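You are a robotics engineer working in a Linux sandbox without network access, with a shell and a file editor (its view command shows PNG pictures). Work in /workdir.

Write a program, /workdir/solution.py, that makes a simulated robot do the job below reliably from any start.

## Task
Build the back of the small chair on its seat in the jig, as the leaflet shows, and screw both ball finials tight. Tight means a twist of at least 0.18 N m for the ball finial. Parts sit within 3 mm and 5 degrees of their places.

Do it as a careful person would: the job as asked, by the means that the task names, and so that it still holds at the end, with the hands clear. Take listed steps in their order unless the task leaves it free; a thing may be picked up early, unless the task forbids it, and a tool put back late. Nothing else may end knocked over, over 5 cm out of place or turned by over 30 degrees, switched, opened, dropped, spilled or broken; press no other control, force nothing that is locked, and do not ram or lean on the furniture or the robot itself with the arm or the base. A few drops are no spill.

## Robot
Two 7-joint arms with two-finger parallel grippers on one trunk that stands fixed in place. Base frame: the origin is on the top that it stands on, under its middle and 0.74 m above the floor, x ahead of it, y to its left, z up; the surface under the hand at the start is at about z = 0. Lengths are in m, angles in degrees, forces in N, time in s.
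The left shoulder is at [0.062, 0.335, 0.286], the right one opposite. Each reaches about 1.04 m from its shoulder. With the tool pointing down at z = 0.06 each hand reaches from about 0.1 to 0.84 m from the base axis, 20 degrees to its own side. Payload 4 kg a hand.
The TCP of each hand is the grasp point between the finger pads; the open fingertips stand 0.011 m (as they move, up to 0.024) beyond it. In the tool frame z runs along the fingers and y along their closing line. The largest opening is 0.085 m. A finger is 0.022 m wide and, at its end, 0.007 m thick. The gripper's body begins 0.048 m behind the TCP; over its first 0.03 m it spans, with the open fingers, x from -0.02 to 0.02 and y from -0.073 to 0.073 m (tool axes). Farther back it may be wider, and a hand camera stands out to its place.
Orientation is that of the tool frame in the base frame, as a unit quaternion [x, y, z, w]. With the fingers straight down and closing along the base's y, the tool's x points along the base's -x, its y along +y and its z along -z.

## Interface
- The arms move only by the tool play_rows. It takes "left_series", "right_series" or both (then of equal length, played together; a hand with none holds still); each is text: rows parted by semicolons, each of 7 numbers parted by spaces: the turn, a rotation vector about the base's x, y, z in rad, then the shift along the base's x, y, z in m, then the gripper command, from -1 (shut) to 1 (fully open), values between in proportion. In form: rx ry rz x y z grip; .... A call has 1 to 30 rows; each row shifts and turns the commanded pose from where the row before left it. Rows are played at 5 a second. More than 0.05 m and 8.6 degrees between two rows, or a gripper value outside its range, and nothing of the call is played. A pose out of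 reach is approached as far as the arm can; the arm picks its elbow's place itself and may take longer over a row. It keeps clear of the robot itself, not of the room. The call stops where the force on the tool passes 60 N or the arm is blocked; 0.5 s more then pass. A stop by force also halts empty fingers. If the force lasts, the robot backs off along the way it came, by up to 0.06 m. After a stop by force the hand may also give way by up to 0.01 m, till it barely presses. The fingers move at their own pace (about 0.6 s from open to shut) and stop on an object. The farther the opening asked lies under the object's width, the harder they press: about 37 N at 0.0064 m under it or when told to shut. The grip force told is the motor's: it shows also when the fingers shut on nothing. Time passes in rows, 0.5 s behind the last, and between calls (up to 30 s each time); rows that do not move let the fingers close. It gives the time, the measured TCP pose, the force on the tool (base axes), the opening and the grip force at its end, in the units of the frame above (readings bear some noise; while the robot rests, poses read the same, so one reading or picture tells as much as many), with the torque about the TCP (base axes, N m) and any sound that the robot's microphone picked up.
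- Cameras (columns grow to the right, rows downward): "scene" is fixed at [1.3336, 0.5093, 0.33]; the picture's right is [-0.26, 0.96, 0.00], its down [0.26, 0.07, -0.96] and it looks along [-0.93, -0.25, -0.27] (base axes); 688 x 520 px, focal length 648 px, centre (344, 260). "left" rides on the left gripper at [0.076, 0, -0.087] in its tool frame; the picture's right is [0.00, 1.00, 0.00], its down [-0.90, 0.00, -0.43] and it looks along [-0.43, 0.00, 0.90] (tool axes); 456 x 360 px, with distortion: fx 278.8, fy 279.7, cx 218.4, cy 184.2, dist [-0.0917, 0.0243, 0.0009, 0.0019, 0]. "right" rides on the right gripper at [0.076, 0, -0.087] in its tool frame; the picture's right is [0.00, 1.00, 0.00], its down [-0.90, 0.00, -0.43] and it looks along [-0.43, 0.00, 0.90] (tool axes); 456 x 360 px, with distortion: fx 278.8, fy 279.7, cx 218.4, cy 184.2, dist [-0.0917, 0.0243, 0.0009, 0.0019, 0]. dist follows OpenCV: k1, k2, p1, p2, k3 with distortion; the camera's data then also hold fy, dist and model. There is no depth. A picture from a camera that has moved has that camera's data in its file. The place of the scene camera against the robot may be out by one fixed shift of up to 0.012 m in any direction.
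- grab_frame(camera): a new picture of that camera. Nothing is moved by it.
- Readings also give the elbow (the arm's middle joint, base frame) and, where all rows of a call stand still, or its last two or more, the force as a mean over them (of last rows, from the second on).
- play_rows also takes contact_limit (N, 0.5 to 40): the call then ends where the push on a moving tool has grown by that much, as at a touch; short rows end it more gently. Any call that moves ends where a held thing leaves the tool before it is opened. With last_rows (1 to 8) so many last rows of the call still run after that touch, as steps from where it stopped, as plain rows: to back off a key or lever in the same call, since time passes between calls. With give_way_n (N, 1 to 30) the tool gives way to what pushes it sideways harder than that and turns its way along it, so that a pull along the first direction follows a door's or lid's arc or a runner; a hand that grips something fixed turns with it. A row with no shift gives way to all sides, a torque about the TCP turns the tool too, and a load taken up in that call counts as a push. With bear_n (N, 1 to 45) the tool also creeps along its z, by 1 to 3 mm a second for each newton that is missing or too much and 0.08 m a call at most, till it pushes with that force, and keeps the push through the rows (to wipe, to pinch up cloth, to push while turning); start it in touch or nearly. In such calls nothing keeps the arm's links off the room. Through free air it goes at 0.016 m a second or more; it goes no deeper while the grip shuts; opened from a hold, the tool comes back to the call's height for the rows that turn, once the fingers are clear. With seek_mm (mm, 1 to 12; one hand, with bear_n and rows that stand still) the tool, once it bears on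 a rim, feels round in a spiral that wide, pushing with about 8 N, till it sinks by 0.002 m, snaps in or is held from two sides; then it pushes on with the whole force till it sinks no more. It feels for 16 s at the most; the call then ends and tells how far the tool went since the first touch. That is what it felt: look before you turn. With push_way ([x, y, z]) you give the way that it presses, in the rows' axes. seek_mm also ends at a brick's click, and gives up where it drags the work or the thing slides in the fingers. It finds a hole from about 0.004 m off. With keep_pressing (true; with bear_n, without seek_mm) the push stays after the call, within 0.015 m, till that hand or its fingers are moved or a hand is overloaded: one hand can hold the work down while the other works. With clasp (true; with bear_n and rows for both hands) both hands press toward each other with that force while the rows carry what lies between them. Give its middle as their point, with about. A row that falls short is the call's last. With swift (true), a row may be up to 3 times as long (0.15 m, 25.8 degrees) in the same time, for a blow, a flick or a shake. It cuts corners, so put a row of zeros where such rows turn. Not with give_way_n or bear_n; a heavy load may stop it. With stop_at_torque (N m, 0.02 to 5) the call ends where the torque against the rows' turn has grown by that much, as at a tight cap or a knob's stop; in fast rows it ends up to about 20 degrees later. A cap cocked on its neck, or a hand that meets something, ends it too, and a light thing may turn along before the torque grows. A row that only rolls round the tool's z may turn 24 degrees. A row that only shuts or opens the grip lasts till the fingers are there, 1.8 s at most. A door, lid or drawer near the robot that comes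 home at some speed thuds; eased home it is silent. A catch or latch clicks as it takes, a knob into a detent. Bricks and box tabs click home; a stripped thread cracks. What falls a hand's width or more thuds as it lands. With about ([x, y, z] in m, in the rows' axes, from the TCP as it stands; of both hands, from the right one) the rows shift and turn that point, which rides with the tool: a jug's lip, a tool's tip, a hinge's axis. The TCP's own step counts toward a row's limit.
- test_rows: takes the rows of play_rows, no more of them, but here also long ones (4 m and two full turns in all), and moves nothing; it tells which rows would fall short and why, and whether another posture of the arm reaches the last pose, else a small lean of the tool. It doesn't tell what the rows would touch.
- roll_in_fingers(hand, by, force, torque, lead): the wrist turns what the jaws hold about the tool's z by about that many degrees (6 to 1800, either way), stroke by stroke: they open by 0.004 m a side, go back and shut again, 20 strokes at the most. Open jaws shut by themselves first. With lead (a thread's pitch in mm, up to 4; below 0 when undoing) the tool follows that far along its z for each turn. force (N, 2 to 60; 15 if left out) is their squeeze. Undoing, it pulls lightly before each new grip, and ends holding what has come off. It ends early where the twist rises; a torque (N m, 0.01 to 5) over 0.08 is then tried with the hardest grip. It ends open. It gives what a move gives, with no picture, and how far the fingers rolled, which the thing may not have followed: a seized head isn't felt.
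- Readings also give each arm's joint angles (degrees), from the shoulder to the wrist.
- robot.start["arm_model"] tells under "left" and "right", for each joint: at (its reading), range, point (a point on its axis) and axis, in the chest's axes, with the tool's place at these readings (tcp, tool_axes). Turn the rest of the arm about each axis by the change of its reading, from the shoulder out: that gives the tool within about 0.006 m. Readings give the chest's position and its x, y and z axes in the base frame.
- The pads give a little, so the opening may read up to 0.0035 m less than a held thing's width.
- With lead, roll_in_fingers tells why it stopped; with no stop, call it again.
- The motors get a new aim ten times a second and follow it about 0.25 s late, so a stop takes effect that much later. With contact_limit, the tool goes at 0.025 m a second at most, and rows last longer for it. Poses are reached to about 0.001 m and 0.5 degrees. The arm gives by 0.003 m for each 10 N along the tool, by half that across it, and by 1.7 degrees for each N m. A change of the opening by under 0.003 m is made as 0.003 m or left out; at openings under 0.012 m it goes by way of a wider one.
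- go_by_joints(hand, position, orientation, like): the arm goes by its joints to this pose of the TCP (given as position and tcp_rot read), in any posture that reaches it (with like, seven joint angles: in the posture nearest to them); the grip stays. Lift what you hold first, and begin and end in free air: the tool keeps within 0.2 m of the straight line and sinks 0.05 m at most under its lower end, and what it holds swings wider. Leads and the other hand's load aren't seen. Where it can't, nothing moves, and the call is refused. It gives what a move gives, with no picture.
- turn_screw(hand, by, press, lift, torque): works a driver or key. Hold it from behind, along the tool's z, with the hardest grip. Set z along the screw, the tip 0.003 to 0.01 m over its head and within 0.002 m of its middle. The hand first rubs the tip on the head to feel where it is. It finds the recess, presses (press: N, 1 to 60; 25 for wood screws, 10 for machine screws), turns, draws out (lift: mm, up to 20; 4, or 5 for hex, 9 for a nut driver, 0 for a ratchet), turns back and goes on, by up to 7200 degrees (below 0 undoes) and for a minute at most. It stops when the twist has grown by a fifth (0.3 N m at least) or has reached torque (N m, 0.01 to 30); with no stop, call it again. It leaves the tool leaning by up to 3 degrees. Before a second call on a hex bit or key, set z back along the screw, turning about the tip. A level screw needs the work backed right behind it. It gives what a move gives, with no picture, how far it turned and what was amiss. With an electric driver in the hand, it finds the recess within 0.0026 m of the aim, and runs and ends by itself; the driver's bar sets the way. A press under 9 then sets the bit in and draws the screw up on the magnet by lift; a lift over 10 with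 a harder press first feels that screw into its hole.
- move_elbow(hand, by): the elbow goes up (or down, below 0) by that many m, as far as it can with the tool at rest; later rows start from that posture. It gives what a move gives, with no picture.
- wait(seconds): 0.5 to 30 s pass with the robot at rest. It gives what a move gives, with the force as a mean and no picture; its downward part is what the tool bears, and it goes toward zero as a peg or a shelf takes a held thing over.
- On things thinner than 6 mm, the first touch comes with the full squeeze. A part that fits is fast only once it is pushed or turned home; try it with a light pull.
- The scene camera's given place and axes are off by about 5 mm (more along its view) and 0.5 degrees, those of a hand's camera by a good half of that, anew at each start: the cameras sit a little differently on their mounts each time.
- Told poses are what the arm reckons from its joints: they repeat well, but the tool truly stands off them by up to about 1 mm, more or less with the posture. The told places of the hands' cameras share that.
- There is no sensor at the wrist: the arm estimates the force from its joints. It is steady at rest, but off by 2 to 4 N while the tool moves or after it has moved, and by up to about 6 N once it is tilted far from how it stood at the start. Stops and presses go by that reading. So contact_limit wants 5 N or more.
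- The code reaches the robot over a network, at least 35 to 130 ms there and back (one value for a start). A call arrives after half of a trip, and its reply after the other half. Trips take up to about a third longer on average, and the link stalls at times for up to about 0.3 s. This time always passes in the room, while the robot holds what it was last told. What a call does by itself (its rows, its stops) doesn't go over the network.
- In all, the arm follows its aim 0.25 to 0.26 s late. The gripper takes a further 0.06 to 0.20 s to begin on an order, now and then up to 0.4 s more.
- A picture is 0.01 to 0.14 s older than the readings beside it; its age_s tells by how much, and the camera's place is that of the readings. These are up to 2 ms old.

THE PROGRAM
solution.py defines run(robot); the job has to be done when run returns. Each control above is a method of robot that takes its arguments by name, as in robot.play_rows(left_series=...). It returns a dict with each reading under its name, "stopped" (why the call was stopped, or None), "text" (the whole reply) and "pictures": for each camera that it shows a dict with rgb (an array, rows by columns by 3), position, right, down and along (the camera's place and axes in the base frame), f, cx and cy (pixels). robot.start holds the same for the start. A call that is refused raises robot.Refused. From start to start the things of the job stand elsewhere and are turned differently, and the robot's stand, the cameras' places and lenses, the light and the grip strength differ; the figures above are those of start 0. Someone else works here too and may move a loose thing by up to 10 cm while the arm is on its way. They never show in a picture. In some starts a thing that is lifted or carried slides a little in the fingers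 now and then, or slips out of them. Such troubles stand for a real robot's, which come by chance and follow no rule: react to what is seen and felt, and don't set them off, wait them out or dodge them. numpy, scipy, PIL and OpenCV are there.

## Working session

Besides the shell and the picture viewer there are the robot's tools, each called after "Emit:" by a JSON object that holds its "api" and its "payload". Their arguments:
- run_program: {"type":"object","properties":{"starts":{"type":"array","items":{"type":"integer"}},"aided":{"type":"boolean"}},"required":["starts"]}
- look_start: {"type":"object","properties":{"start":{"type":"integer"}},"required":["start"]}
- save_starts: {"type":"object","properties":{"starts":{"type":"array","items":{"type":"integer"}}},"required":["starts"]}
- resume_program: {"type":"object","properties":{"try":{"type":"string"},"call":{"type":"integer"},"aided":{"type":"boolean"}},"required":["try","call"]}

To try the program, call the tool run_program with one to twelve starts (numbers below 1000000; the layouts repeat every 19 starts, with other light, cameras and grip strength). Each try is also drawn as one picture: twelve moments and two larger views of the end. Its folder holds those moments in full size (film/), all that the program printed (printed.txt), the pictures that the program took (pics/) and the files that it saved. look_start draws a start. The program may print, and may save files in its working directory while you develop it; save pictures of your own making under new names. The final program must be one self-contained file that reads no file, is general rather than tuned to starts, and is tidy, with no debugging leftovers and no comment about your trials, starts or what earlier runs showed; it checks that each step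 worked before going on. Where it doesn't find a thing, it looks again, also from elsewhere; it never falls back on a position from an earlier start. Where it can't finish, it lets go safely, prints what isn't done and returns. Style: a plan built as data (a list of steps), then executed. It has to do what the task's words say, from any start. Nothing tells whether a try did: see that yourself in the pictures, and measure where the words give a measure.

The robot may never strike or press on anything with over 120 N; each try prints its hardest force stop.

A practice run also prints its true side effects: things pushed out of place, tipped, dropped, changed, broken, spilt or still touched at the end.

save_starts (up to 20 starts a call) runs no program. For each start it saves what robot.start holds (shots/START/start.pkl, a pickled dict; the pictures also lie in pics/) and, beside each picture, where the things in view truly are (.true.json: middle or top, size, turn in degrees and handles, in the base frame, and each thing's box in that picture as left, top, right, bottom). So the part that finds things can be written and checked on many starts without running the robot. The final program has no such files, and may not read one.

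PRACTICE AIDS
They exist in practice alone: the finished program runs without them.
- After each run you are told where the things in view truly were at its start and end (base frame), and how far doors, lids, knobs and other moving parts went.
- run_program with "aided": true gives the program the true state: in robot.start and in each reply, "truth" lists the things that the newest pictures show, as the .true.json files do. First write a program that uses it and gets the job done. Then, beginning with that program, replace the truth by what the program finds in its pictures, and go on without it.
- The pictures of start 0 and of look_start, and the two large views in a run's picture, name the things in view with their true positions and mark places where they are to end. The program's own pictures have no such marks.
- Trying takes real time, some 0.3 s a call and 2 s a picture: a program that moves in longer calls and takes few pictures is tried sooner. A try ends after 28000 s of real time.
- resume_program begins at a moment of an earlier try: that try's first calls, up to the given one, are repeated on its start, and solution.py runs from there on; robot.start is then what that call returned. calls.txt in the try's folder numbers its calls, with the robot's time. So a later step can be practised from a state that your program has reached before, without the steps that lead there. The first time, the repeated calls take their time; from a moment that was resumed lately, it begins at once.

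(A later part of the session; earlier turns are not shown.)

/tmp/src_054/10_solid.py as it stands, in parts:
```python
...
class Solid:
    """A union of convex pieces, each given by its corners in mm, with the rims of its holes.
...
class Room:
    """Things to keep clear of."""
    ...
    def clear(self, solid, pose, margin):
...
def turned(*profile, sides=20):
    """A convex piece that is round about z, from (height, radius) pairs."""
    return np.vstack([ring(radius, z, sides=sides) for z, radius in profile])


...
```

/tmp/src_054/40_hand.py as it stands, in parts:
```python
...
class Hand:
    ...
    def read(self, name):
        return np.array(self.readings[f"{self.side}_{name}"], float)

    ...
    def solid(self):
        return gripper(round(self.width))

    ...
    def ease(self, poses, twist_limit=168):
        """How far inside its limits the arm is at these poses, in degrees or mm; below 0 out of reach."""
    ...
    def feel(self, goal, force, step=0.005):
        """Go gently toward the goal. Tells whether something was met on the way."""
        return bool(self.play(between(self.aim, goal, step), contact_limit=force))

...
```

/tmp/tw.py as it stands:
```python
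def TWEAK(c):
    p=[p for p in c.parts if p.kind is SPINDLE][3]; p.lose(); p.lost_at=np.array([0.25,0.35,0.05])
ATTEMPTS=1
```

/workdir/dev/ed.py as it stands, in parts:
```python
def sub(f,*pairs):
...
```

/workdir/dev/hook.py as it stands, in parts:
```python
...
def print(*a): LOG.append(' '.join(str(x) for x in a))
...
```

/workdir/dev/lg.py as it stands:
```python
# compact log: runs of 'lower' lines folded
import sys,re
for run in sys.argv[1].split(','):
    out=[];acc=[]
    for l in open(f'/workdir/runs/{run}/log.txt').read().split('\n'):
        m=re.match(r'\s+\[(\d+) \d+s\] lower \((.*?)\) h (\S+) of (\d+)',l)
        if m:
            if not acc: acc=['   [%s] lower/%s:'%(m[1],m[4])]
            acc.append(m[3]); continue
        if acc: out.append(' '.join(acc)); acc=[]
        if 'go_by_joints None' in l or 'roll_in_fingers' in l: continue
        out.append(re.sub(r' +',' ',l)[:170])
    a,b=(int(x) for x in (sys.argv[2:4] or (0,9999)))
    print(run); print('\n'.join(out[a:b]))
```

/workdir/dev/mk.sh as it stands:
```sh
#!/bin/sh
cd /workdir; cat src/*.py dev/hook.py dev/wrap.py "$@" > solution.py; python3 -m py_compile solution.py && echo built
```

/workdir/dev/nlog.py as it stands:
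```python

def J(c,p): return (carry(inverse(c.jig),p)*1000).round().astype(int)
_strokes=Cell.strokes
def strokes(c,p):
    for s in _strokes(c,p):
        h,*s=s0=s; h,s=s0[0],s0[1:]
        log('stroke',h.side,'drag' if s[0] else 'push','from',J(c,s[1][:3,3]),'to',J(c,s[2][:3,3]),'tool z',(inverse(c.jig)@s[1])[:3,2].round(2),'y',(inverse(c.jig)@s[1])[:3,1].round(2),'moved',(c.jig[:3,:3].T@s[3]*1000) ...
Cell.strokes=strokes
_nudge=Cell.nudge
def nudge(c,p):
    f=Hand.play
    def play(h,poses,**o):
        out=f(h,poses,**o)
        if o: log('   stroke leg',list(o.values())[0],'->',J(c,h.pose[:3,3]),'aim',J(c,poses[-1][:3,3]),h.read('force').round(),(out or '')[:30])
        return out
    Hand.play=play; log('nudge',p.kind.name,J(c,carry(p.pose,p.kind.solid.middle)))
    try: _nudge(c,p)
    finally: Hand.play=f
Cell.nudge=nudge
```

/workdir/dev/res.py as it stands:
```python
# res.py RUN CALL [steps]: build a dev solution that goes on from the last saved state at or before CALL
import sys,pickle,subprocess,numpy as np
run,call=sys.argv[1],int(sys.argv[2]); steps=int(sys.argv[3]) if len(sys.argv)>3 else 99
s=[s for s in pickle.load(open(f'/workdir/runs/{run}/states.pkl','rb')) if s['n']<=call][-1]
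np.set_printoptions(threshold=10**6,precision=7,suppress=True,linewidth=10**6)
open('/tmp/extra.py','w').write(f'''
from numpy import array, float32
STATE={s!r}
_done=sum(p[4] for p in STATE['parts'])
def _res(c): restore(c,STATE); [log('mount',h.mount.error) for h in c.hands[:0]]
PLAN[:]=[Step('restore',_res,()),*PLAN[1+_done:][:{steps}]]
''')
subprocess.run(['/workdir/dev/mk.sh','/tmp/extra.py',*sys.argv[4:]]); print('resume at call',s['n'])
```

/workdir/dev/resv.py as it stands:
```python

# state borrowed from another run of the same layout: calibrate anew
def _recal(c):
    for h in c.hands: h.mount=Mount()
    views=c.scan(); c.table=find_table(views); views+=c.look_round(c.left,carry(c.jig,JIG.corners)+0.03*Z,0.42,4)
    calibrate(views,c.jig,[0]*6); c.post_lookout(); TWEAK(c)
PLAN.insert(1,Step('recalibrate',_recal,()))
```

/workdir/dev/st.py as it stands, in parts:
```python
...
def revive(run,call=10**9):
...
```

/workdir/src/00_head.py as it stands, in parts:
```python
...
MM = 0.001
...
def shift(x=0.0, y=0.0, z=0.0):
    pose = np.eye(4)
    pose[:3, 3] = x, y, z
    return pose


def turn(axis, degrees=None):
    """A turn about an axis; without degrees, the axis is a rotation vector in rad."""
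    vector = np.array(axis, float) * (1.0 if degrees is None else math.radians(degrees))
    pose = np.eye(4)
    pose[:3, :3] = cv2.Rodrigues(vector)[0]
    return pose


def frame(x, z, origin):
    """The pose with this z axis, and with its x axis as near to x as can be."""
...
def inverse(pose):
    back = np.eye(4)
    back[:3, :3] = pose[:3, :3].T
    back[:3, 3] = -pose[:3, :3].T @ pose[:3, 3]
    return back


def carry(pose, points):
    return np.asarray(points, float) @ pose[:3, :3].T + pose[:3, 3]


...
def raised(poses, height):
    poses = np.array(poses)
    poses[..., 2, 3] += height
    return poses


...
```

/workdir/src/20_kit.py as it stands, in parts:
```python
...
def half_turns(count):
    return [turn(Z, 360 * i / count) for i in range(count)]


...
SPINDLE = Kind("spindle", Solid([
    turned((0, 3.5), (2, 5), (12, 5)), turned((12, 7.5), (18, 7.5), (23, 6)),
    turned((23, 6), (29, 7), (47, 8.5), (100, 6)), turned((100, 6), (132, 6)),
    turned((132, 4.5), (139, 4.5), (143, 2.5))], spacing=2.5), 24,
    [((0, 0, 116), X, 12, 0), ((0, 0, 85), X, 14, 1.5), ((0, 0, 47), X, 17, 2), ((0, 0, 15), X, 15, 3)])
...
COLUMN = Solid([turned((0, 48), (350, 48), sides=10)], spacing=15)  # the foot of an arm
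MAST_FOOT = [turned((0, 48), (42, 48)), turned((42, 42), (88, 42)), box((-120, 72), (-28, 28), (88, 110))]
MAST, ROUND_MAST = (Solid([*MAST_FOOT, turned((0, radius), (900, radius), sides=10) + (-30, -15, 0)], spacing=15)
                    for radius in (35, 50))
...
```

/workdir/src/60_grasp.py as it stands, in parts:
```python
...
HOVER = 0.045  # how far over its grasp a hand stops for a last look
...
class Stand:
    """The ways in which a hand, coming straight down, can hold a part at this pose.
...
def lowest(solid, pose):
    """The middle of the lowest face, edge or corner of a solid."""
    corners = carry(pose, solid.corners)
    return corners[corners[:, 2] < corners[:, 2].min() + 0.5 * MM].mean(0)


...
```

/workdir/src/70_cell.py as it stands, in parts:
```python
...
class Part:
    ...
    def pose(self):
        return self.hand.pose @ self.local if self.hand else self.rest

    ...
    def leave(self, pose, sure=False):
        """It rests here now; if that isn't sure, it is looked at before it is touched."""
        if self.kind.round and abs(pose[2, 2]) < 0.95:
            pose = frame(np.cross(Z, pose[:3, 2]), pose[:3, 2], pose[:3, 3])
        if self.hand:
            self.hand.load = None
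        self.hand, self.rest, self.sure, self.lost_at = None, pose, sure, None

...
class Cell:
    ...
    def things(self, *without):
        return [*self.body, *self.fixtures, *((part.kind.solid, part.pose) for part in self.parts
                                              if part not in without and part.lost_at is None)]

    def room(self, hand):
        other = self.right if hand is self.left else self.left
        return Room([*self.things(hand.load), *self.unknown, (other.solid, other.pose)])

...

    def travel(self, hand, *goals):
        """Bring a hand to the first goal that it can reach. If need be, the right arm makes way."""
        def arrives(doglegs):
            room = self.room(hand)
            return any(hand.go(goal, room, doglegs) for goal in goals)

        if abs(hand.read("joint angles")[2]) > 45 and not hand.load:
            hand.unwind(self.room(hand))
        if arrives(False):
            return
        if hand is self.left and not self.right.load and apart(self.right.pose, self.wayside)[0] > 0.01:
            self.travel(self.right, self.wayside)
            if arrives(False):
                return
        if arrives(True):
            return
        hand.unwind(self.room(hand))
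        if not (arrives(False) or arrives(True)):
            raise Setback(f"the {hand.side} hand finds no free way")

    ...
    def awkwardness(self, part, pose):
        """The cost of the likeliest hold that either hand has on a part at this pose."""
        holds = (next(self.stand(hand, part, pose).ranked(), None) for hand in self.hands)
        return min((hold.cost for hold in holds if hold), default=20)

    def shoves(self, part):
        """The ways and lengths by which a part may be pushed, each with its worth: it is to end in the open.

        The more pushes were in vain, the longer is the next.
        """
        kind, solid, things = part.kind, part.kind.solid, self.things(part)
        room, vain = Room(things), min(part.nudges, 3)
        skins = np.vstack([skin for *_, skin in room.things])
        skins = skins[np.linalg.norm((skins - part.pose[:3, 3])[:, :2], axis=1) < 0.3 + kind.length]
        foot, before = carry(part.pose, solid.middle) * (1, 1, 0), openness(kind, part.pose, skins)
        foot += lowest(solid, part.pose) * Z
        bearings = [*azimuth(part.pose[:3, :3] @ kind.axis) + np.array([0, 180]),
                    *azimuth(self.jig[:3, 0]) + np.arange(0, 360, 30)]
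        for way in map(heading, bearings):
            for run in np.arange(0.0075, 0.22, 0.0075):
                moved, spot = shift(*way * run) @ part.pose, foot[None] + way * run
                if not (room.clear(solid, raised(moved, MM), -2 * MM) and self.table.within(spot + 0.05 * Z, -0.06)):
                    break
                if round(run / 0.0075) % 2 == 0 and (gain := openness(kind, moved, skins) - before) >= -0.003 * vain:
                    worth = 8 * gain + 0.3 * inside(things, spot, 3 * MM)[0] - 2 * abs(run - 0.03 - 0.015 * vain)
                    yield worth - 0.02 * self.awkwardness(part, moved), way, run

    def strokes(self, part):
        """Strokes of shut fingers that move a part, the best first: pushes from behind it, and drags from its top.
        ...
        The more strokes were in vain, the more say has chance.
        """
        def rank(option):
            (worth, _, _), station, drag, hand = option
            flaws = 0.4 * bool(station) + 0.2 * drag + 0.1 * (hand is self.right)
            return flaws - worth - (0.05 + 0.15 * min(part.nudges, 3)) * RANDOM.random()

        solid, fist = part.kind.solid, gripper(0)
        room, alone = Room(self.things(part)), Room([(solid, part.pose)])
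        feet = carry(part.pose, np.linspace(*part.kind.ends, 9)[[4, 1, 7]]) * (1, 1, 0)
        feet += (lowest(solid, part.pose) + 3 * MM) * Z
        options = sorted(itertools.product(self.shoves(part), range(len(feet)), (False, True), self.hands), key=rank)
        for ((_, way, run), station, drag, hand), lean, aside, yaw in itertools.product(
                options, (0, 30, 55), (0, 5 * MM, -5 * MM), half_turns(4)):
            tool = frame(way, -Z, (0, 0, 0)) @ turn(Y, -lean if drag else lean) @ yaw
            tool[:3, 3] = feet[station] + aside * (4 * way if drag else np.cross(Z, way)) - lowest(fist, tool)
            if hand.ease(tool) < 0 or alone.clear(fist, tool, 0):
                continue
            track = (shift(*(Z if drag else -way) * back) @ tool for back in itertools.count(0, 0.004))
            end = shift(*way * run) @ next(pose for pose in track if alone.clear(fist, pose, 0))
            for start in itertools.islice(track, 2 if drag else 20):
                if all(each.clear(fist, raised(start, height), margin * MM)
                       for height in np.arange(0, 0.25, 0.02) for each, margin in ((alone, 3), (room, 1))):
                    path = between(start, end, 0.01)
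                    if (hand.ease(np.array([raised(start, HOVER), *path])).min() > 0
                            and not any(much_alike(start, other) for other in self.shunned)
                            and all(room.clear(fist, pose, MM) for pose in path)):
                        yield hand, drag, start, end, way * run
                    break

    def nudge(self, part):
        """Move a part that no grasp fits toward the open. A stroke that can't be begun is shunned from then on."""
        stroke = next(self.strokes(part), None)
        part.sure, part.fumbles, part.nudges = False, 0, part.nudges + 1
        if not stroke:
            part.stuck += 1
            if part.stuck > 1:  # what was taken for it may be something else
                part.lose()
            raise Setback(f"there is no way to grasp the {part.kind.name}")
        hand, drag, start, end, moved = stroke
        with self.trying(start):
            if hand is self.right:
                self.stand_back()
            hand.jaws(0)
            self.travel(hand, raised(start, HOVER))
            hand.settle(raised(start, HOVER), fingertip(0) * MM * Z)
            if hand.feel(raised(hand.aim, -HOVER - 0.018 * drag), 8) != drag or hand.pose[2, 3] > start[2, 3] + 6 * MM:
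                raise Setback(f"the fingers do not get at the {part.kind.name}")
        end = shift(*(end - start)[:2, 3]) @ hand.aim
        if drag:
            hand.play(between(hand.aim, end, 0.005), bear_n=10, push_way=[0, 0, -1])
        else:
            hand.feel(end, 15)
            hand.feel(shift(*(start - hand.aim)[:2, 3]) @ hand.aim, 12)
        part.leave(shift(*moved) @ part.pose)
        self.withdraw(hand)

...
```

```bash
cd /workdir; python3 dev/lg.py 056_start182 | cut -c1-250 | tail -40; tail -50 runs/056_start182/calls.txt | cut -c1-200
```

```text
056_start182
done: restore
 [5] move_elbow None : [[1.0, 0.0, 0.0], [0.0, 1.0, 0.0], [0.0, 0.0, 1.0]]
 [83 833s] jig [431.9 133.7 0. ] yaw 45.10 rack [-315. 25. 0.] 45.06 lost []
 [83 833s] left [0.3 1.6 2.3] [ 0.19 0.04 -0.04] cast 0.03
 [83 833s] right [ 1.4 -0.4 4.1] [-0.04 -0.01 0.12] cast 0.00
done: recalibrate
 [102 859s] search spindle [('0.90', 501), ('0.90', 501), ('0.89', 500)]
 [115 899s] confirm spindle True q0.89 n408 err[-0.1 -0.6 -0.2] tilt90/90
 [115 899s] nudge spindle [ 19 355 9]
 [115 899s] stroke right drag from [ 8 335 38] to [-37 257 34] tool z [ 0.25 0.43 -0.87] y [-0.87 0.5 0. ] moved [-45. -78. 0.]
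 [127 944s] stroke leg 8 -> [ 8 336 30] aim [ 8 335 20] [ 0. -0. -3.] stopped in row 13 (right hand)
 [128 948s] stroke leg 10 -> [-32 264 25] aim [-37 257 30] [-1. 9. 11.] 
 [129 950s] follow failed 3 goal [0.22 0.3 0.07] [-0.13 0.5 -0.86] miss [ 0.8 -8.2 -13.9] 1.0 q [ 63. 52. -7. 93. -54. 17. -91.] [ 66. 48. -1. 93. -51. 23. -96.] min ease
first spindle: the right hand did not arrive: out of reach
 [145 973s] confirm spindle False q0.14 n438 err[ 24.3 -88.5 -0.2] tilt89/90
 [165 999s] search spindle [('0.91', 584), ('0.91', 583), ('0.90', 591)]
 [180 1041s] confirm spindle True q0.89 n435 err[-0. -0.2 -1.3] tilt89/92
 [180 1041s] nudge spindle [ 19 356 8]
 [180 1041s] stroke right drag from [ 8 337 37] to [-37 259 33] tool z [ 0.25 0.43 -0.87] y [-0.87 0.5 0. ] moved [-45. -78. 0.]
 [190 1082s] stroke leg 8 -> [ 8 338 30] aim [ 8 338 19] [ 1. 1. -3.] stopped in row 13 (right hand)
 [191 1086s] stroke leg 10 -> [-34 267 26] aim [-37 260 30] [-2. 9. 13.] 
 [192 1088s] follow failed 3 goal [0.22 0.3 0.07] [-0.13 0.5 -0.86] miss [ 0.5 -7.5 -13.6] 1.0 q [ 62. 52. -8. 93. -51. 16. -93.] [ 65. 48. -3. 93. -49. 22. -98.] min eas
first spindle: the right hand did not arrive: out of reach
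 [205] move_elbow None : [[1.0, 0.0, 0.0], [0.0, 1.0, 0.0], [0.0, 0.0, 1.0]]
 [209 1114s] confirm spindle False q0.14 n441 err[ 23.4 -88.1 -1.3] tilt89/92
 [224 1130s] search spindle [('0.94', 589), ('0.93', 589), ('0.93', 589)]
 [241 1178s] confirm spindle True q0.92 n436 err[-0.8 0.2 -0.7] tilt89/90
 [241 1178s] nudge spindle [ 20 358 8]
 [241 1178s] stroke right drag from [ 8 338 37] to [-29 274 33] tool z [ 0.25 0.43 -0.87] y [-0.87 0.5 0. ] moved [-37. -65. 0.]
 [249 1220s] stroke leg 8 -> [ 9 339 31] aim [ 8 338 19] [ 2. -0. -2.] stopped in row 13 (right hand)
 [250 1224s] stroke leg 10 -> [-25 281 26] aim [-29 274 30] [-1. 8. 10.] 
 [251 1226s] follow failed 3 goal [0.22 0.31 0.07] [-0.13 0.49 -0.86] miss [ 1.3 -6.8 -13.7] 0.9 q [ 64. 53. -6. 89. -47. 18. -99.] [ 67. 50. -2. 89. -45. 23. -103.] min 
first spindle: the right hand did not arrive: out of reach
not done: first spindle
 [256 1236s] end; cpu 135

618 1112.3 s test_rows
619 1113.9 s play_rows
620 1114.0 s grab_frame
621 1114.7 s test_rows
622 1116.9 s play_rows
623 1117.0 s grab_frame
624 1117.2 s test_rows
625 1119.8 s play_rows
626 1119.9 s grab_frame
627 1120.1 s test_rows
628 1122.9 s play_rows
629 1123.0 s grab_frame
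630 1123.3 s test_rows
631 1125.1 s play_rows
632 1126.9 s play_rows
633 1128.5 s play_rows
634 1130.1 s play_rows
635 1130.2 s grab_frame
636 1150.7 s test_rows
637 1152.9 s play_rows
638 1153.0 s grab_frame
639 1153.4 s test_rows
640 1155.8 s play_rows
641 1158.2 s play_rows
642 1160.5 s play_rows
643 1162.7 s play_rows
644 1164.9 s play_rows
645 1165.0 s grab_frame
646 1165.2 s test_rows
647 1167.9 s play_rows
648 1170.5 s play_rows
649 1173.2 s play_rows
650 1175.6 s play_rows
651 1178.0 s play_rows
652 1178.1 s grab_frame
653 1200.2 s test_rows
654 1202.5 s play_rows
655 1204.7 s play_rows
656 1207.0 s play_rows
657 1207.2 s test_rows
658 1212.0 s play_rows
659 1216.7 s play_rows
660 1220.0 s play_rows
661 1223.8 s play_rows
662 1225.8 s play_rows
663 1227.0 s play_rows
664 1228.6 s play_rows
665 1228.9 s test_rows
666 1232.4 s play_rows
667 1235.6 s play_rows
```

```bash
cd /workdir; python3 - <<'EOF'
exec(open('dev/ed.py').read())
sub('src/70_cell.py',
("""            tool[:3, 3] = feet[station] + aside * (4 * way if drag else np.cross(Z, way)) - lowest(fist, tool)
""","""            tool[:3, 3] = feet[station] + ((1.6 * aside - 0.016) * way if drag else aside * np.cross(Z, way))
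            tool[:3, 3] += tool[:3, 3] - lowest(fist, tool)
"""),
("""            if hand.feel(raised(hand.aim, -HOVER - 0.018 * drag), 8) != drag or hand.pose[2, 3] > start[2, 3] + 6 * MM:
""","""            hand.feel(raised(hand.aim, -HOVER - 0.03 * drag), 8)
            if hand.pose[2, 3] > start[2, 3] + 4 * MM:
"""),
("""push_way=[0, 0, -1])
        else:""","""push_way=[0, 0, -1])
            hand.play([raised(hand.aim, 0.02)])
        else:"""))
sub('src/70_cell.py',(("        for ((_, way, run), station, drag, hand), lean, aside","            if hand.ease(tool) < 0 or alone"),
"""        for ((_, way, run), station, drag, hand), lean, (aside, behind), yaw in itertools.product(
                options, (0, 30, 55), ((0, 8), (5, 16), (-5, 2)), half_turns(4)):
            tool = frame(way, -Z, (0, 0, 0)) @ turn(Y, -lean if drag else lean) @ yaw
            tool[:3, 3] = feet[station] + (-behind * way if drag else aside * np.cross(Z, way)) * MM - lowest(fist, tool)
"""))
EOF
cat src/*.py | awk 'length>120'; sed -i 's/^ATTEMPTS=1/ATTEMPTS=3/' /tmp/tw.py; python3 dev/res.py 043_start163 330 1 dev/nlog.py dev/resv.py /tmp/tw.py
```

```text
            tool[:3, 3] = feet[station] + (-behind * way if drag else aside * np.cross(Z, way)) * MM - lowest(fist, tool)
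built
resume at call 327
```

Emit:
{"api": "resume_program", "payload": {"try": "054_start182", "call": 411, "aided": true}}

```text
start 182: the program ran to its end; ended at 1596 s after 525 calls; force stops 0; side effects: none; picture: runs/057_start182/film.png
truly, at the start (base frame, m): chair post middle [0.12, -0.05, 0.123], turned 45.0 degrees; chair post middle [0.17, 0.0, 0.123], turned 45.0 degrees; lower back rail middle [0.583, 0.304, 0.01], turned 130.0 degrees; turned spindle middle [0.144, -0.117, 0.084], turned 45.0 degrees; turned spindle middle [0.175, -0.086, 0.084], turned 45.0 degrees; turned spindle middle [0.206, -0.055, 0.084], turned 45.0 degrees; turned spindle middle [0.238, -0.024, 0.084], turned 45.0 degrees; vase splat middle [0.24, -0.12, 0.084], turned 45.0 degrees; arched crest rail middle [0.644, 0.36, 0.023], turned 135.0 degrees; ball finial middle [0.737, 0.349, 0.013], turned 124.0 degrees; ball finial middle [0.43, 0.356, 0.013], turned -52.0 degrees; leaflet middle [0.371, 0.561, 0.133], turned 55.0 degrees; small chair seat middle [0.431, 0.134, 0.025], turned 45.0 degrees
truly, at the end (base frame, m): chair post middle [0.276, 0.113, 0.136], turned 45.0 degrees; chair post middle [0.452, 0.29, 0.136], turned 45.0 degrees; lower back rail middle [0.364, 0.201, 0.081], turned 45.0 degrees; turned spindle middle [0.144, -0.117, 0.084], turned 45.0 degrees; turned spindle middle [0.175, -0.086, 0.084], turned 45.0 degrees; turned spindle middle [0.206, -0.055, 0.084], turned 45.0 degrees; turned spindle middle [0.187, 0.426, 0.009], turned -84.0 degrees; vase splat middle [0.24, -0.12, 0.084], turned 45.0 degrees; arched crest rail middle [0.644, 0.36, 0.023], turned 135.0 degrees; ball finial middle [0.737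, 0.349, 0.013], turned 124.0 degrees; ball finial middle [0.43, 0.356, 0.013], turned -52.0 degrees; leaflet middle [0.371, 0.562, 0.133], turned 55.0 degrees
first spindle: the right hand finds no free way | first spindle: the right hand finds no free way | first spindle: the right hand finds no free way | not done: first spindle
```

```bash
cd /workdir; python3 dev/lg.py $(ls runs|tail -1) | cut -c1-250 | tail -40
```

```text
 [396] test_rows: right hand would fall short: row 15, 16 (row 15: the arm would meet the other arm; short by 0.007 m and 0.0 degrees; no clear posture reaches the last p
 [397] test_rows: right hand would fall short: row 18, 19 (row 18: the arm would meet the other arm; short by 0.065 m and 0.0 degrees; no clear posture reaches the last p
 [398] test_rows: right hand would fall short: row 17, 18 (row 17: the arm would meet the other arm; short by 0.065 m and 0.0 degrees; no clear posture reaches the last p
 [399] test_rows: right hand would fall short: row 17, 18 (row 17: the arm would meet the other arm; short by 0.065 m and 0.0 degrees; no clear posture reaches the last p
 [400] test_rows: right hand would fall short: row 16, 17 (row 16: the arm would meet the other arm; short by 0.065 m and 0.0 degrees; no clear posture reaches the last p
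 [401] test_rows: right hand would fall short: row 17, 18 (row 17: the arm would meet the other arm; short by 0.065 m and 0.0 degrees; no clear posture reaches the last p
 [402] test_rows: right hand would fall short: row 18, 19 (row 18: the arm would meet the other arm; short by 0.065 m and 0.0 degrees; no clear posture reaches the last p
 [403] test_rows: right hand would fall short: row 20, 21 (row 20: the arm would meet the other arm; short by 0.066 m and 0.0 degrees; no clear posture reaches the last p
 [404] test_rows: right hand would fall short: row 21, 22 (row 21: the arm would meet the other arm; short by 0.065 m and 0.0 degrees; no clear posture reaches the last p
 [405] test_rows: right hand would fall short: row 21, 22 (row 21: the arm would meet the other arm; short by 0.065 m and 0.0 degrees; no clear posture reaches the last p
 [406] test_rows: right hand would fall short: row 21, 22 (row 21: the arm would meet the other arm; short by 0.066 m and 0.0 degrees; no clear posture reaches the last p
 [407] test_rows: right hand would fall short: row 20, 21 (row 20: the arm would meet the other arm; short by 0.066 m and 0.0 degrees; no clear posture reaches the last p
 [408] test_rows: right hand would fall short: row 19, 20 (row 19: the arm would meet the other arm; short by 0.065 m and 0.0 degrees; no clear posture reaches the last p
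first spindle: the right hand finds no free way
 [425 1387s] confirm spindle True q0.94 n443 err[-0.6 -0.8 0.2] tilt88/89
 [425 1387s] nudge spindle [ 33 378 9]
 [425 1387s] stroke right push from [ 10 338 30] to [ 25 365 30] tool z [ 0.25 0.43 -0.87] y [-0.87 0.5 -0. ] moved [ 7. 13. 0.]
 [438 1429s] stroke leg 8 -> [ 10 338 30] aim [ 10 338 30] [ 1. 0. -3.] 
 [439 1431s] stroke leg 15 -> [ 26 364 33] aim [ 25 365 30] [ 2. -2. 0.] 
 [440 1433s] stroke leg 12 -> [ 10 338 30] aim [ 10 338 32] [-1. 1. -2.] 
 [462 1472s] confirm spindle False q0.62 n202 err[-3.5 12.6 0.2] tilt88/89
 [487 1513s] search spindle [('0.92', 566), ('0.92', 567), ('0.92', 566)]
 [499] move_elbow None : [[1.0, 0.0, 0.0], [0.0, 1.0, 0.0], [0.0, 0.0, 1.0]]
 [501 1547s] confirm spindle True q0.93 n443 err[-0.6 0.2 0.5] tilt88/89
 [501 1547s] nudge spindle [ 34 380 9]
 [501 1547s] stroke right drag from [ -8 420 46] to [ -8 300 42] tool z [-0. 0.5 -0.87] y [-1. -0. 0.] moved [ 0. -120. 0.]
 [509] test_rows: right hand would fall short: row 13, 14, 15, 16, 17, 18, 19, 20, 21, 22, 23, 25 (row 13: joint 4 at its end (1 is at the shoulder); short by 0.027 m and
 [510] test_rows: right hand would fall short: row 16, 17, 18, 19, 20, 21, 22, 23, 24, 26 (row 16: joint 4 at its end (1 is at the shoulder); short by 0.046 m and 2.0 deg
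 [511] test_rows: right hand would fall short: row 14, 15, 16, 17, 18, 19 (row 14: the arm would meet the other arm; short by 0.014 m and 1.0 degrees; no clear posture re
 [512] test_rows: right hand would fall short: row 15, 17 (row 15: the arm would meet the other arm; short by 0.005 m and 0.0 degrees; no clear posture reaches the last p
 [513] test_rows: right hand would fall short: row 16, 18 (row 16: the arm would meet the other arm; short by 0.005 m and 0.0 degrees; no clear posture reaches the last p
 [517] test_rows: right hand would fall short: row 12, 13, 14, 15, 16, 17, 18, 19, 20, 21, 22, 23, 25 (row 12: joint 4 at its end (1 is at the shoulder); short by 0.009 m
 [518] test_rows: right hand would fall short: row 14, 15, 16, 17, 18, 19, 20, 21, 22, 24 (row 14: joint 4 at its end (1 is at the shoulder); short by 0.046 m and 2.0 deg
 [519] test_rows: right hand would fall short: row 14, 15, 16, 17, 18, 19 (row 14: the arm would meet the other arm; short by 0.014 m and 1.0 degrees; no clear posture re
 [520] test_rows: right hand would fall short: row 15, 17 (row 15: the arm would meet the other arm; short by 0.006 m and 0.0 degrees; no clear posture reaches the last p
 [521] test_rows: right hand would fall short: row 16, 18 (row 16: the arm would meet the other arm; short by 0.005 m and 0.0 degrees; no clear posture reaches the last p
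first spindle: the right hand finds no free way
not done: first spindle
 [525 1596s] end; cpu 244
```

```bash
cd /workdir; python3 dev/lg.py $(ls runs|tail -1) | grep -v test_rows | cut -c1-250 | tail -50;  grep -m3 -A0 "would meet" runs/057_start182/log.txt | cut -c1-500
```

```text
done: restore
 [5] move_elbow None : [[1.0, 0.0, 0.0], [0.0, 1.0, 0.0], [0.0, 0.0, 1.0]]
 [84 835s] jig [431.9 133.7 0. ] yaw 45.10 rack [-315. 25. 0.] 45.06 lost []
 [84 835s] left [0.3 1.6 2.2] [ 0.2 0.03 -0.05] cast 0.03
 [84 835s] right [ 1.3 -0.5 4.1] [-0.09 0.01 0.13] cast 0.00
done: recalibrate
 [104 862s] search spindle [('0.90', 498), ('0.90', 497), ('0.90', 496)]
 [113] move_elbow None : [[1.0, 0.0, 0.0], [0.0, 1.0, 0.0], [0.0, 0.0, 1.0]]
 [118 902s] confirm spindle True q0.90 n408 err[ 0. -0.6 -0.3] tilt90/90
 [118 902s] nudge spindle [ 19 355 9]
 [118 902s] stroke right push from [-14 335 30] to [ 15 352 30] tool z [ 0.43 0.25 -0.87] y [ 0.5 -0.87 0. ] moved [26. 15. 0.]
first spindle: the right hand finds no free way
 [198 978s] confirm spindle True q0.92 n409 err[-0.2 -0.6 -0.3] tilt90/90
 [198 978s] nudge spindle [ 19 355 9]
 [198 978s] stroke right push from [ 1 325 30] to [ 26 367 30] tool z [ 0.25 0.43 -0.87] y [-0.87 0.5 -0. ] moved [22. 39. 0.]
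 [206 1025s] stroke leg 8 -> [ 2 325 30] aim [ 1 325 30] [ 1. 0. -3.] 
 [207 1027s] stroke leg 15 -> [ 29 368 37] aim [ 26 367 30] [1. 1. 2.] 
 [208 1030s] stroke leg 12 -> [ 0 324 30] aim [ 1 325 37] [-0. 1. -2.] 
 [226 1062s] confirm spindle False q0.30 n413 err[-7. 20.8 -0.3] tilt89/90
 [248] move_elbow None : [[1.0, 0.0, 0.0], [0.0, 1.0, 0.0], [0.0, 0.0, 1.0]]
 [254 1110s] search spindle [('0.94', 542), ('0.94', 540), ('0.93', 543)]
 [267] move_elbow None : [[1.0, 0.0, 0.0], [0.0, 1.0, 0.0], [0.0, 0.0, 1.0]]
 [268 1148s] confirm spindle True q0.93 n444 err[-0.4 -0.3 -0.1] tilt89/89
 [268 1148s] nudge spindle [ 31 374 9]
 [268 1148s] stroke right push from [ 10 337 30] to [ 31 374 30] tool z [ 0.25 0.43 -0.87] y [-0.87 0.5 -0. ] moved [15. 26. 0.]
 [282 1198s] stroke leg 8 -> [ 9 338 29] aim [ 8 338 30] [ 0. 0. -2.] 
 [283 1200s] stroke leg 15 -> [ 32 373 36] aim [ 29 374 30] [ 3. -4. 5.] 
 [284 1203s] stroke leg 12 -> [ 9 339 30] aim [ 10 337 35] [ 1. 0. -2.] 
 [306 1246s] confirm spindle False q0.33 n385 err[-7.2 23.7 -0.1] tilt88/89
 [324 1270s] search spindle [('0.89', 471), ('0.89', 470), ('0.89', 470)]
 [347 1324s] confirm spindle True q0.89 n443 err[-0.8 -0.6 0. ] tilt88/89
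 [347 1324s] nudge spindle [ 33 379 9]
 [347 1324s] stroke right push from [ 6 357 28] to [ 23 367 28] tool z [ 0.43 0.25 -0.87] y [-0.75 -0.43 -0.5 ] moved [13. 7. 0.]
first spindle: the right hand finds no free way
 [425 1387s] confirm spindle True q0.94 n443 err[-0.6 -0.8 0.2] tilt88/89
 [425 1387s] nudge spindle [ 33 378 9]
 [425 1387s] stroke right push from [ 10 338 30] to [ 25 365 30] tool z [ 0.25 0.43 -0.87] y [-0.87 0.5 -0. ] moved [ 7. 13. 0.]
 [438 1429s] stroke leg 8 -> [ 10 338 30] aim [ 10 338 30] [ 1. 0. -3.] 
 [439 1431s] stroke leg 15 -> [ 26 364 33] aim [ 25 365 30] [ 2. -2. 0.] 
 [440 1433s] stroke leg 12 -> [ 10 338 30] aim [ 10 338 32] [-1. 1. -2.] 
 [462 1472s] confirm spindle False q0.62 n202 err[-3.5 12.6 0.2] tilt88/89
 [487 1513s] search spindle [('0.92', 566), ('0.92', 567), ('0.92', 566)]
 [499] move_elbow None : [[1.0, 0.0, 0.0], [0.0, 1.0, 0.0], [0.0, 0.0, 1.0]]
 [501 1547s] confirm spindle True q0.93 n443 err[-0.6 0.2 0.5] tilt88/89
 [501 1547s] nudge spindle [ 34 380 9]
 [501 1547s] stroke right drag from [ -8 420 46] to [ -8 300 42] tool z [-0. 0.5 -0.87] y [-1. -0. 0.] moved [ 0. -120. 0.]
first spindle: the right hand finds no free way
not done: first spindle
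 [525 1596s] end; cpu 244

   [123] test_rows: right hand would fall short: row 15, 16, 17 (row 15: the arm would meet the other arm; short by 0.08 m and 0.0 degrees; no clear posture reaches the last pose f
   [124] test_rows: right hand would fall short: row 15, 16, 17, 18 (row 15: the arm would meet the other arm; short by 0.003 m and 0.0 degrees; no clear posture reaches the last p
   [125] test_rows: right hand would fall short: row 15, 16, 17, 18 (row 15: the arm would meet the other arm; short by 0.004 m and 0.0 degrees; no clear posture reaches the last p
```

```bash
cd /workdir; grep -h "^DROP" runs/*/printed.txt | sort -u | grep lane | sed 's/ lane row [0-9]*//' | sort -k2,2 | cut -c1-120 | awk '{print}' | grep -i "spindle\|finial" | head -120
```

```text
(no output)
```

```bash
cd /workdir; grep -l "DROP" runs/*/log.txt runs/*/printed.txt 2>/dev/null | wc -l; grep -h "DROP" runs/*/log.txt | sort -u | sed 's/ row [0-9]*//' | sort -k2,3 | cut -c1-120 | grep -i "spindle\|finial" | grep lane | head -120
```

```text
42
DROP finial lane at [ 33 136 279] -> [([334, 157, 13], 82)]
DROP finial lane at [ 365 -136  253] -> [([398, 26, 13], 90)]
DROP finial lane at [ 46 185  50] -> [([150, 252, 13], 83)]
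DROP finial lane at [ 60   2 215] -> [([2, -56, 50], 90)]
DROP finial lane at [ 65  32 329] -> [([-129, 5, 50], 90)]
DROP finial lane at [ 92 -23  96] -> [([43, -97, 50], 81)]
DROP finial lane at [-12 -24 281] -> [([-18, -27, 56], 180)]
DROP finial lane at [-127  185  173] -> [([-257, 187, 13], 90)]
DROP finial lane at [-51   8 273] -> [([-74, -21, 50], 90)]
DROP finial lane at [-58  56 294] -> [([-191, 19, 13], 81)]
DROP finial lane at [-86 185  80] -> [([-41, 250, 16], 128)]
DROP finial lane at [125   5 157] -> [([432, 20, 13], 90), ([352, -74, 13], 90)]
DROP finial lane at [125  -9 219] -> [([26, -36, 50], 83)]
DROP finial lane at [125  12 202] -> [([342, 4, 13], 83)]
DROP finial lane at [125  30 212] -> [([466, 80, 13], 81)]
DROP finial lane at [125  96 298] -> [([343, -5, 13], 90)]
DROP finial lane at [125 -25 160] -> [([903, -735, -727], 83)]
DROP finial lane at [127 162 206] -> [([110, 219, 13], 82)]
DROP finial lane at [140 -22 105] -> [([208, -2, 19], 180)]
DROP finial lane at [141 -25  82] -> [([193, -26, 18], 137)]
DROP finial lane at [143 -25  88] -> [([72, -25, 50], 83)]
DROP finial lane at [155 135 320] -> [([369, 239, 13], 90), ([903, -735, -727], 83)]
DROP finial lane at [162 -26  86] -> [([292, 3, 13], 82)]
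DROP finial lane at [163 -26  85] -> [([272, -97, 13], 82)]
DROP finial lane at [168 175 140] -> [([310, -17, 13], 83)]
DROP finial lane at [179 185  91] -> [([240, 128, 16], 128), ([201, 212, 13], 90)]
DROP finial lane at [196  47 166] -> [([248, 14, 13], 90)]
DROP finial lane at [198  62 254] -> [([460, -16, 13], 90)]
DROP finial lane at [200 -24  76] -> [([262, -65, 13], 82)]
DROP finial lane at [216 -24  51] -> [([224, -34, 13], 82)]
DROP finial lane at [216 -26  75] -> [([327, -28, 13], 90)]
DROP finial lane at [217 184 166] -> [([277, -57, 13], 90)]
DROP finial lane at [219  54 226] -> [([59, -16, 50], 82)]
DROP finial lane at [239 -20  59] -> [([188, 5, 13], 81)]
DROP finial lane at [241 -10  48] -> [([257, 79, 13], 90)]
DROP finial lane at [243  51 168] -> [([277, 25, 13], 81)]
DROP finial lane at [243 -13  56] -> [([225, 14, 13], 90)]
DROP finial lane at [244 -19  61] -> [([193, -46, 19], 180)]
DROP finial lane at [244 190  58] -> [([263, 197, 16], 128)]
DROP finial lane at [250 -83  56] -> [([234, -118, 13], 81)]
DROP finial lane at [255  73 184] -> [([240, 59, 19], 180)]
DROP finial lane at [256 -77  63] -> [([220, -162, 19], 180)]
DROP finial lane at [257 -17  52] -> [([240, 102, 13], 90)]
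DROP finial lane at [258 -15  68] -> [([218, 1, 13], 81)]
DROP finial lane at [270 -26  84] -> [([265, -77, 13], 83)]
DROP finial lane at [272 -10  60] -> [([266, -13, 13], 83)]
DROP finial lane at [274 -13 165] -> [([341, 54, 13], 83)]
DROP finial lane at [275  60 292] -> [([473, -131, 13], 90)]
DROP finial lane at [280  70  63] -> [([241, 42, 13], 90)]
DROP finial lane at [285  80  77] -> [([309, 87, 13], 83)]
DROP finial lane at [285 134  62] -> [([230, 103, 13], 82)]
DROP finial lane at [287 119  91] -> [([232, -43, 13], 90)]
DROP finial lane at [288  96  91] -> [([262, 67, 13], 83)]
DROP finial lane at [291 123  53] -> [([233, 26, 19], 0)]
DROP finial lane at [293 160  61] -> [([308, 174, 13], 83)]
DROP finial lane at [308  -6  54] -> [([306, -10, 13], 81)]
DROP finial lane at [312  83  54] -> [([312, 124, 13], 90)]
DROP finial lane at [313 107  52] -> [([298, -33, 13], 81)]
DROP finial lane at [314  99  63] -> [([360, 183, 13], 90)]
DROP finial lane at [324 100  62] -> [([318, 135, 13], 81)]
DROP finial lane at [335 124  54] -> [([367, 126, 13], 90)]
DROP finial lane at [344  41  54] -> [([297, -56, 13], 90)]
DROP finial lane at [349  46  60] -> [([336, 59, 13], 82)]
DROP finial lane at [363  28  53] -> [([426, -66, 13], 83)]
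DROP finial lane at [380   1  58] -> [([418, -26, 13], 82)]
DROP finial lane at [431  25  54] -> [([469, 9, 13], 82), ([903, -735, -727], 83)]
DROP finial lane at [440  88  65] -> [([410, 25, 13], 90)]
DROP finial lane at [442 -66  56] -> [([433, -106, 13], 81)]
DROP finial lane at [443  48  60] -> [([431, 13, 13], 82)]
DROP finial lane at [480  44  86] -> [([571, 31, 19], 0)]
DROP spindle lane at [ 14 184  50] -> [([81, 182, 8], 92)]
DROP spindle lane at [ 218 -174   91] -> [([231, -104, 8], 92)]
DROP spindle lane at [ 32 185  51] -> [([96, 197, 8], 92)]
DROP spindle lane at [ 36 -49  85] -> [([112, 11, 45], 92), ([48, 16, 68], 113)]
DROP spindle lane at [ 50  95 137] -> [([52, 94, 151], 0)]
DROP spindle lane at [ 51 150  96] -> [([65, 133, 63], 31)]
DROP spindle lane at [ 52  75 181] -> [([-204, -37, 8], 92)]
DROP spindle lane at [ 52  95 140] -> [([48, 16, 68], 113)]
DROP spindle lane at [ 52 184  50] -> [([128, 198, 8], 92)]
DROP spindle lane at [ 52 184 117] -> [([53, 184, 72], 0), ([103, 121, 80], 21)]
DROP spindle lane at [ 87 -50  82] -> [([114, -46, 109], 0), ([256, 135, 8], 92)]
DROP spindle lane at [ 87 113 155] -> [([21, 226, 8], 92)]
DROP spindle lane at [ 88 148 111] -> [([91, 128, 66], 26)]
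DROP spindle lane at [ 88 185 134] -> [([124, 270, 9], 90)]
DROP spindle lane at [ 89  95 135] -> [([89, -3, 45], 92)]
DROP spindle lane at [ 89 114 140] -> [([103, 121, 80], 21)]
DROP spindle lane at [ 90 131 140] -> [([239, 245, 8], 92)]
DROP spindle lane at [ 90 185 123] -> [([90, 183, 72], 1)]
DROP spindle lane at [-103  157  119] -> [([-17, 176, 8], 92)]
DROP spindle lane at [-105  185   50] -> [([-37, 261, 8], 92)]
DROP spindle lane at [-106  177   89] -> [([-38, 220, 8], 92)]
DROP spindle lane at [-108   33  104] -> [([-50, 47, 45], 92)]
DROP spindle lane at [-111  152  127] -> [([-32, 171, 8], 92)]
DROP spindle lane at [-124  177   50] -> [([-53, 198, 8], 92), ([103, 121, 80], 22)]
DROP spindle lane at [-142  185   50] -> [([-75, 182, 8], 92)]
DROP spindle lane at [-142  186   65] -> [([-81, 184, 8], 92)]
DROP spindle lane at [-176  186   50] -> [([-83, 314, 8], 92)]
DROP spindle lane at [-177  185   50] -> [([-112, 185, 8], 92)]
DROP spindle lane at [-178  185   50] -> [([-212, 186, 72], 1)]
DROP spindle lane at [-197  185   50] -> [([-212, 185, 72], 1), ([-77, 51, 45], 92)]
DROP spindle lane at [-200   22   74] -> [([-161, 16, 39], 62)]
DROP spindle lane at [-214  183   59] -> [([-198, 250, 8], 92)]
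DROP spindle lane at [-214  185   59] -> [([-183, 248, 8], 92)]
DROP spindle lane at [-214  185   60] -> [([-192, 252, 8], 92)]
DROP spindle lane at [-215  184   59] -> [([-214, 188, 72], 0)]
DROP spindle lane at [-217  168   59] -> [([-184, 233, 8], 92)]
DROP spindle lane at [-220   92   73] -> [([-229, 204, 8], 92)]
DROP spindle lane at [-221   91   74] -> [([-179, 68, 39], 82)]
DROP spindle lane at [-222  168   60] -> [([-178, 230, 8], 92)]
DROP spindle lane at [-226  170   59] -> [([-191, 227, 8], 92)]
DROP spindle lane at [-231   37  218] -> [([-201, 228, 8], 92)]
DROP spindle lane at [-232   96   75] -> [([-224, 168, 19], 103)]
DROP spindle lane at [-232  149   74] -> [([-199, 208, 8], 92)]
DROP spindle lane at [-233   23   75] -> [([-259, -62, 31], 93)]
DROP spindle lane at [-233  115   74] -> [([-249, 230, 8], 92)]
DROP spindle lane at [-234   97   74] -> [([-242, 170, 19], 103)]
DROP spindle lane at [-237   31  126] -> [([-319, 506, 8], 92)]
DROP spindle lane at [-237   78   74] -> [([-184, 137, 8], 92)]
DROP spindle lane at [-24 185  50] -> [([32, 192, 8], 92)]
DROP spindle lane at [-240  131   74] -> [([-207, 186, 8], 92)]
```

```bash
cd /workdir; python3 - <<'EOF'
exec(open('dev/ed.py').read())
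sub('src/20_kit.py',("MAST_FOOT = [","UPPER_ARM = Solid([turned((220, 72), (700, 72), sides=10)], spacing=15)  # as wide as the other arm keeps of it\nMAST_FOOT = ["))
sub('src/70_cell.py',
(("    def room(self, hand):","    def travel("),'''    def other(self, hand):
        return self.right if hand is self.left else self.left

    def room(self, hand):
        return Room([*self.things(hand.load), *self.unknown, (self.other(hand).solid, self.other(hand).pose)])

    def hindrances(self, hand, part):
        """What a hand has to keep clear of when it goes for a part."""
        return [*self.things(part), (UPPER_ARM, shift(*self.other(hand).shoulder[:2]))]

    def stand(self, hand, part, pose, *extra):
        return Stand(hand, part.kind, pose, [*self.hindrances(hand, part), (ROUND_MAST, shift()), *extra], self.shunned)

'''),
("""                    yield worth - 0.02 * self.awkwardness(part, moved), way, run
""","""                    cornered = max(carry(inverse(self.jig), spot)[0, 1] - 0.25, 0)  # behind the leaflet's front
                    yield worth - 4 * cornered - 0.02 * self.awkwardness(part, moved), way, run
"""),
("0.4 * bool(station)","0.3 * bool(station)"),
("""        room, alone = Room(self.things(part)), Room([(solid, part.pose)])
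""","""        rooms, alone = {hand: Room(self.hindrances(hand, part)) for hand in self.hands}, Room([(solid, part.pose)])
"""),
("""            tool[:3, 3] = feet[station] + (-behind * way if drag else aside * np.cross(Z, way)) * MM - lowest(fist, tool)
""","""            spot = feet[station] + (-behind * way if drag else aside * np.cross(Z, way)) * MM
            tool[:3, 3] = spot - lowest(fist, tool)
"""),
("((alone, 3), (room, 1))","((alone, 3), (rooms[hand], 1))"),
("all(room.clear(fist, pose, MM) for pose in path)","all(rooms[hand].clear(fist, pose, MM) for pose in path)"))
EOF
cat src/*.py | awk 'length>120'; cat > /tmp/s4.py <<'EOF'
import sys; A=sys.argv[1:]; sys.argv=['x']
exec(open('dev/st.py').read())
import time
def J(c,p): return (carry(inverse(c.jig),p)*1000).round().astype(int)
c,S=revive('043_start163',330)
p=[p for p in c.parts if p.kind is SPINDLE][3]; M=shift(*SPINDLE.solid.middle)
for x,y,a in ((0.194,0.398,-77),(0.187,0.426,-84)):
  p.leave(shift(x,y,0.009)@turn(Z,a+180)@turn(X,91)@inverse(M),True); print(J(c,carry(p.pose,SPINDLE.ends)))
  for n in (0,):
    p.nudges=n; t=time.time(); last=None;k=0
    for h,drag,a,b,m in c.strokes(p):
        key=(h.side,drag,tuple(m))
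        if key==last: continue
        last=key; k+=1
        print('  ',h.side,drag,J(c,a[:3,3]),J(c,b[:3,3]),(inverse(c.jig)@a)[:3,2].round(2),(inverse(c.jig)@a)[:3,1].round(2),(c.jig[:3,:3].T@m*1000).round(),'%.0fs'%(time.time()-t),flush=True)
        if k>7: break
EOF
OMP_NUM_THREADS=1 python3 /tmp/s4.py
```

```text
[[-41 393  10]
 [ 80 317   8]]
   left True [-26 384  44] [-26 294  40] [ 0.    0.82 -0.57] [-0.    0.57  0.82] [ -0. -90.   0.] 21s
   left True [-26 384  44] [-26 309  40] [ 0.    0.82 -0.57] [-0.    0.57  0.82] [ -0. -75.   0.] 22s
   left True [-26 384  44] [-26 324  40] [ 0.    0.82 -0.57] [-0.    0.57  0.82] [ -0. -60.   0.] 23s
   right False [  2 325  30] [ 29 371  30] [ 0.25  0.43 -0.87] [-0.87  0.5  -0.  ] [22. 39.  0.] 23s
   right False [  2 325  30] [ 21 358  30] [ 0.25  0.43 -0.87] [-0.87  0.5  -0.  ] [15. 26.  0.] 29s
   right False [  2 325  30] [ 14 345  30] [ 0.25  0.43 -0.87] [-0.87  0.5  -0.  ] [ 7. 13.  0.] 30s
   left True [-26 384  44] [-26 339  40] [ 0.    0.82 -0.57] [-0.    0.57  0.82] [ -0. -45.   0.] 35s
   right False [-21 342  27] [-21 406  27] [ 0.    0.82 -0.57] [ 1. -0.  0.] [-0. 60. -0.] 36s
[[-21 425  10]
 [ 90 335   8]]
   right False [  9 336  30] [ 28 370  30] [ 0.25  0.43 -0.87] [-0.87  0.5  -0.  ] [ 7. 13.  0.] 10s
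   left True [ 36 383  48] [ 44 396  44] [-0.25 -0.43 -0.87] [ 0.43  0.75 -0.5 ] [ 7. 13.  0.] 11s
   left False [ -2 362  24] [ -2 400  24] [ 0.    0.82 -0.57] [-0.    0.57  0.82] [-0. 30. -0.] 15s
   left False [ -7 366  24] [ -7 389  24] [ 0.    0.82 -0.57] [-0.    0.57  0.82] [-0. 15. -0.] 16s
   right False [ -7 303  30] [ -7 424  30] [ 0.    0.5  -0.87] [-1.  0. -0.] [-0. 45. -0.] 17s
   right False [ -7 303  30] [ -7 409  30] [ 0.    0.5  -0.87] [-1.  0. -0.] [-0. 30. -0.] 19s
   right False [ -7 303  30] [ -7 394  30] [ 0.    0.5  -0.87] [-1.  0. -0.] [-0. 15. -0.] 20s
```

```bash
cd /workdir; python3 dev/res.py 043_start163 330 1 dev/nlog.py dev/resv.py /tmp/tw.py
```

```text
built
resume at call 327
```

Emit:
{"api": "resume_program", "payload": {"try": "054_start182", "call": 411, "aided": true}}

```text
start 182: the program ran to its end; ended at 1833 s after 562 calls; force stops 0; side effects: none; picture: runs/058_start182/film.png
truly, at the start (base frame, m): chair post middle [0.12, -0.05, 0.123], turned 45.0 degrees; chair post middle [0.17, 0.0, 0.123], turned 45.0 degrees; lower back rail middle [0.583, 0.304, 0.01], turned 130.0 degrees; turned spindle middle [0.144, -0.117, 0.084], turned 45.0 degrees; turned spindle middle [0.175, -0.086, 0.084], turned 45.0 degrees; turned spindle middle [0.206, -0.055, 0.084], turned 45.0 degrees; turned spindle middle [0.238, -0.024, 0.084], turned 45.0 degrees; vase splat middle [0.24, -0.12, 0.084], turned 45.0 degrees; arched crest rail middle [0.644, 0.36, 0.023], turned 135.0 degrees; ball finial middle [0.737, 0.349, 0.013], turned 124.0 degrees; ball finial middle [0.43, 0.356, 0.013], turned -52.0 degrees; leaflet middle [0.371, 0.561, 0.133], turned 55.0 degrees; small chair seat middle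 [0.431, 0.134, 0.025], turned 45.0 degrees
truly, at the end (base frame, m): chair post middle [0.276, 0.113, 0.136], turned 45.0 degrees; chair post middle [0.452, 0.29, 0.136], turned 45.0 degrees; lower back rail middle [0.364, 0.201, 0.081], turned 45.0 degrees; turned spindle middle [0.144, -0.117, 0.084], turned 45.0 degrees; turned spindle middle [0.175, -0.086, 0.084], turned 45.0 degrees; turned spindle middle [0.206, -0.055, 0.084], turned 45.0 degrees; turned spindle middle [0.252, 0.388, 0.01], turned -75.0 degrees; vase splat middle [0.24, -0.12, 0.084], turned 45.0 degrees; arched crest rail middle [0.644, 0.36, 0.023], turned 135.0 degrees; ball finial middle [0.737, 0.349, 0.013], turned 124.0 degrees; ball finial middle [0.43, 0.356, 0.013], turned -52.0 degrees; leaflet middle [0.371, 0.561, 0.133], turned 55.0 degrees; small chair seat middle [0.431, 0.134, 0.025], turned 45.0 degrees
first spindle: the spindle slipped out of the fingers | first spindle: the spindle slipped out of the fingers | first spindle: the spindle slipped out of the fingers | not done: first spindle
```

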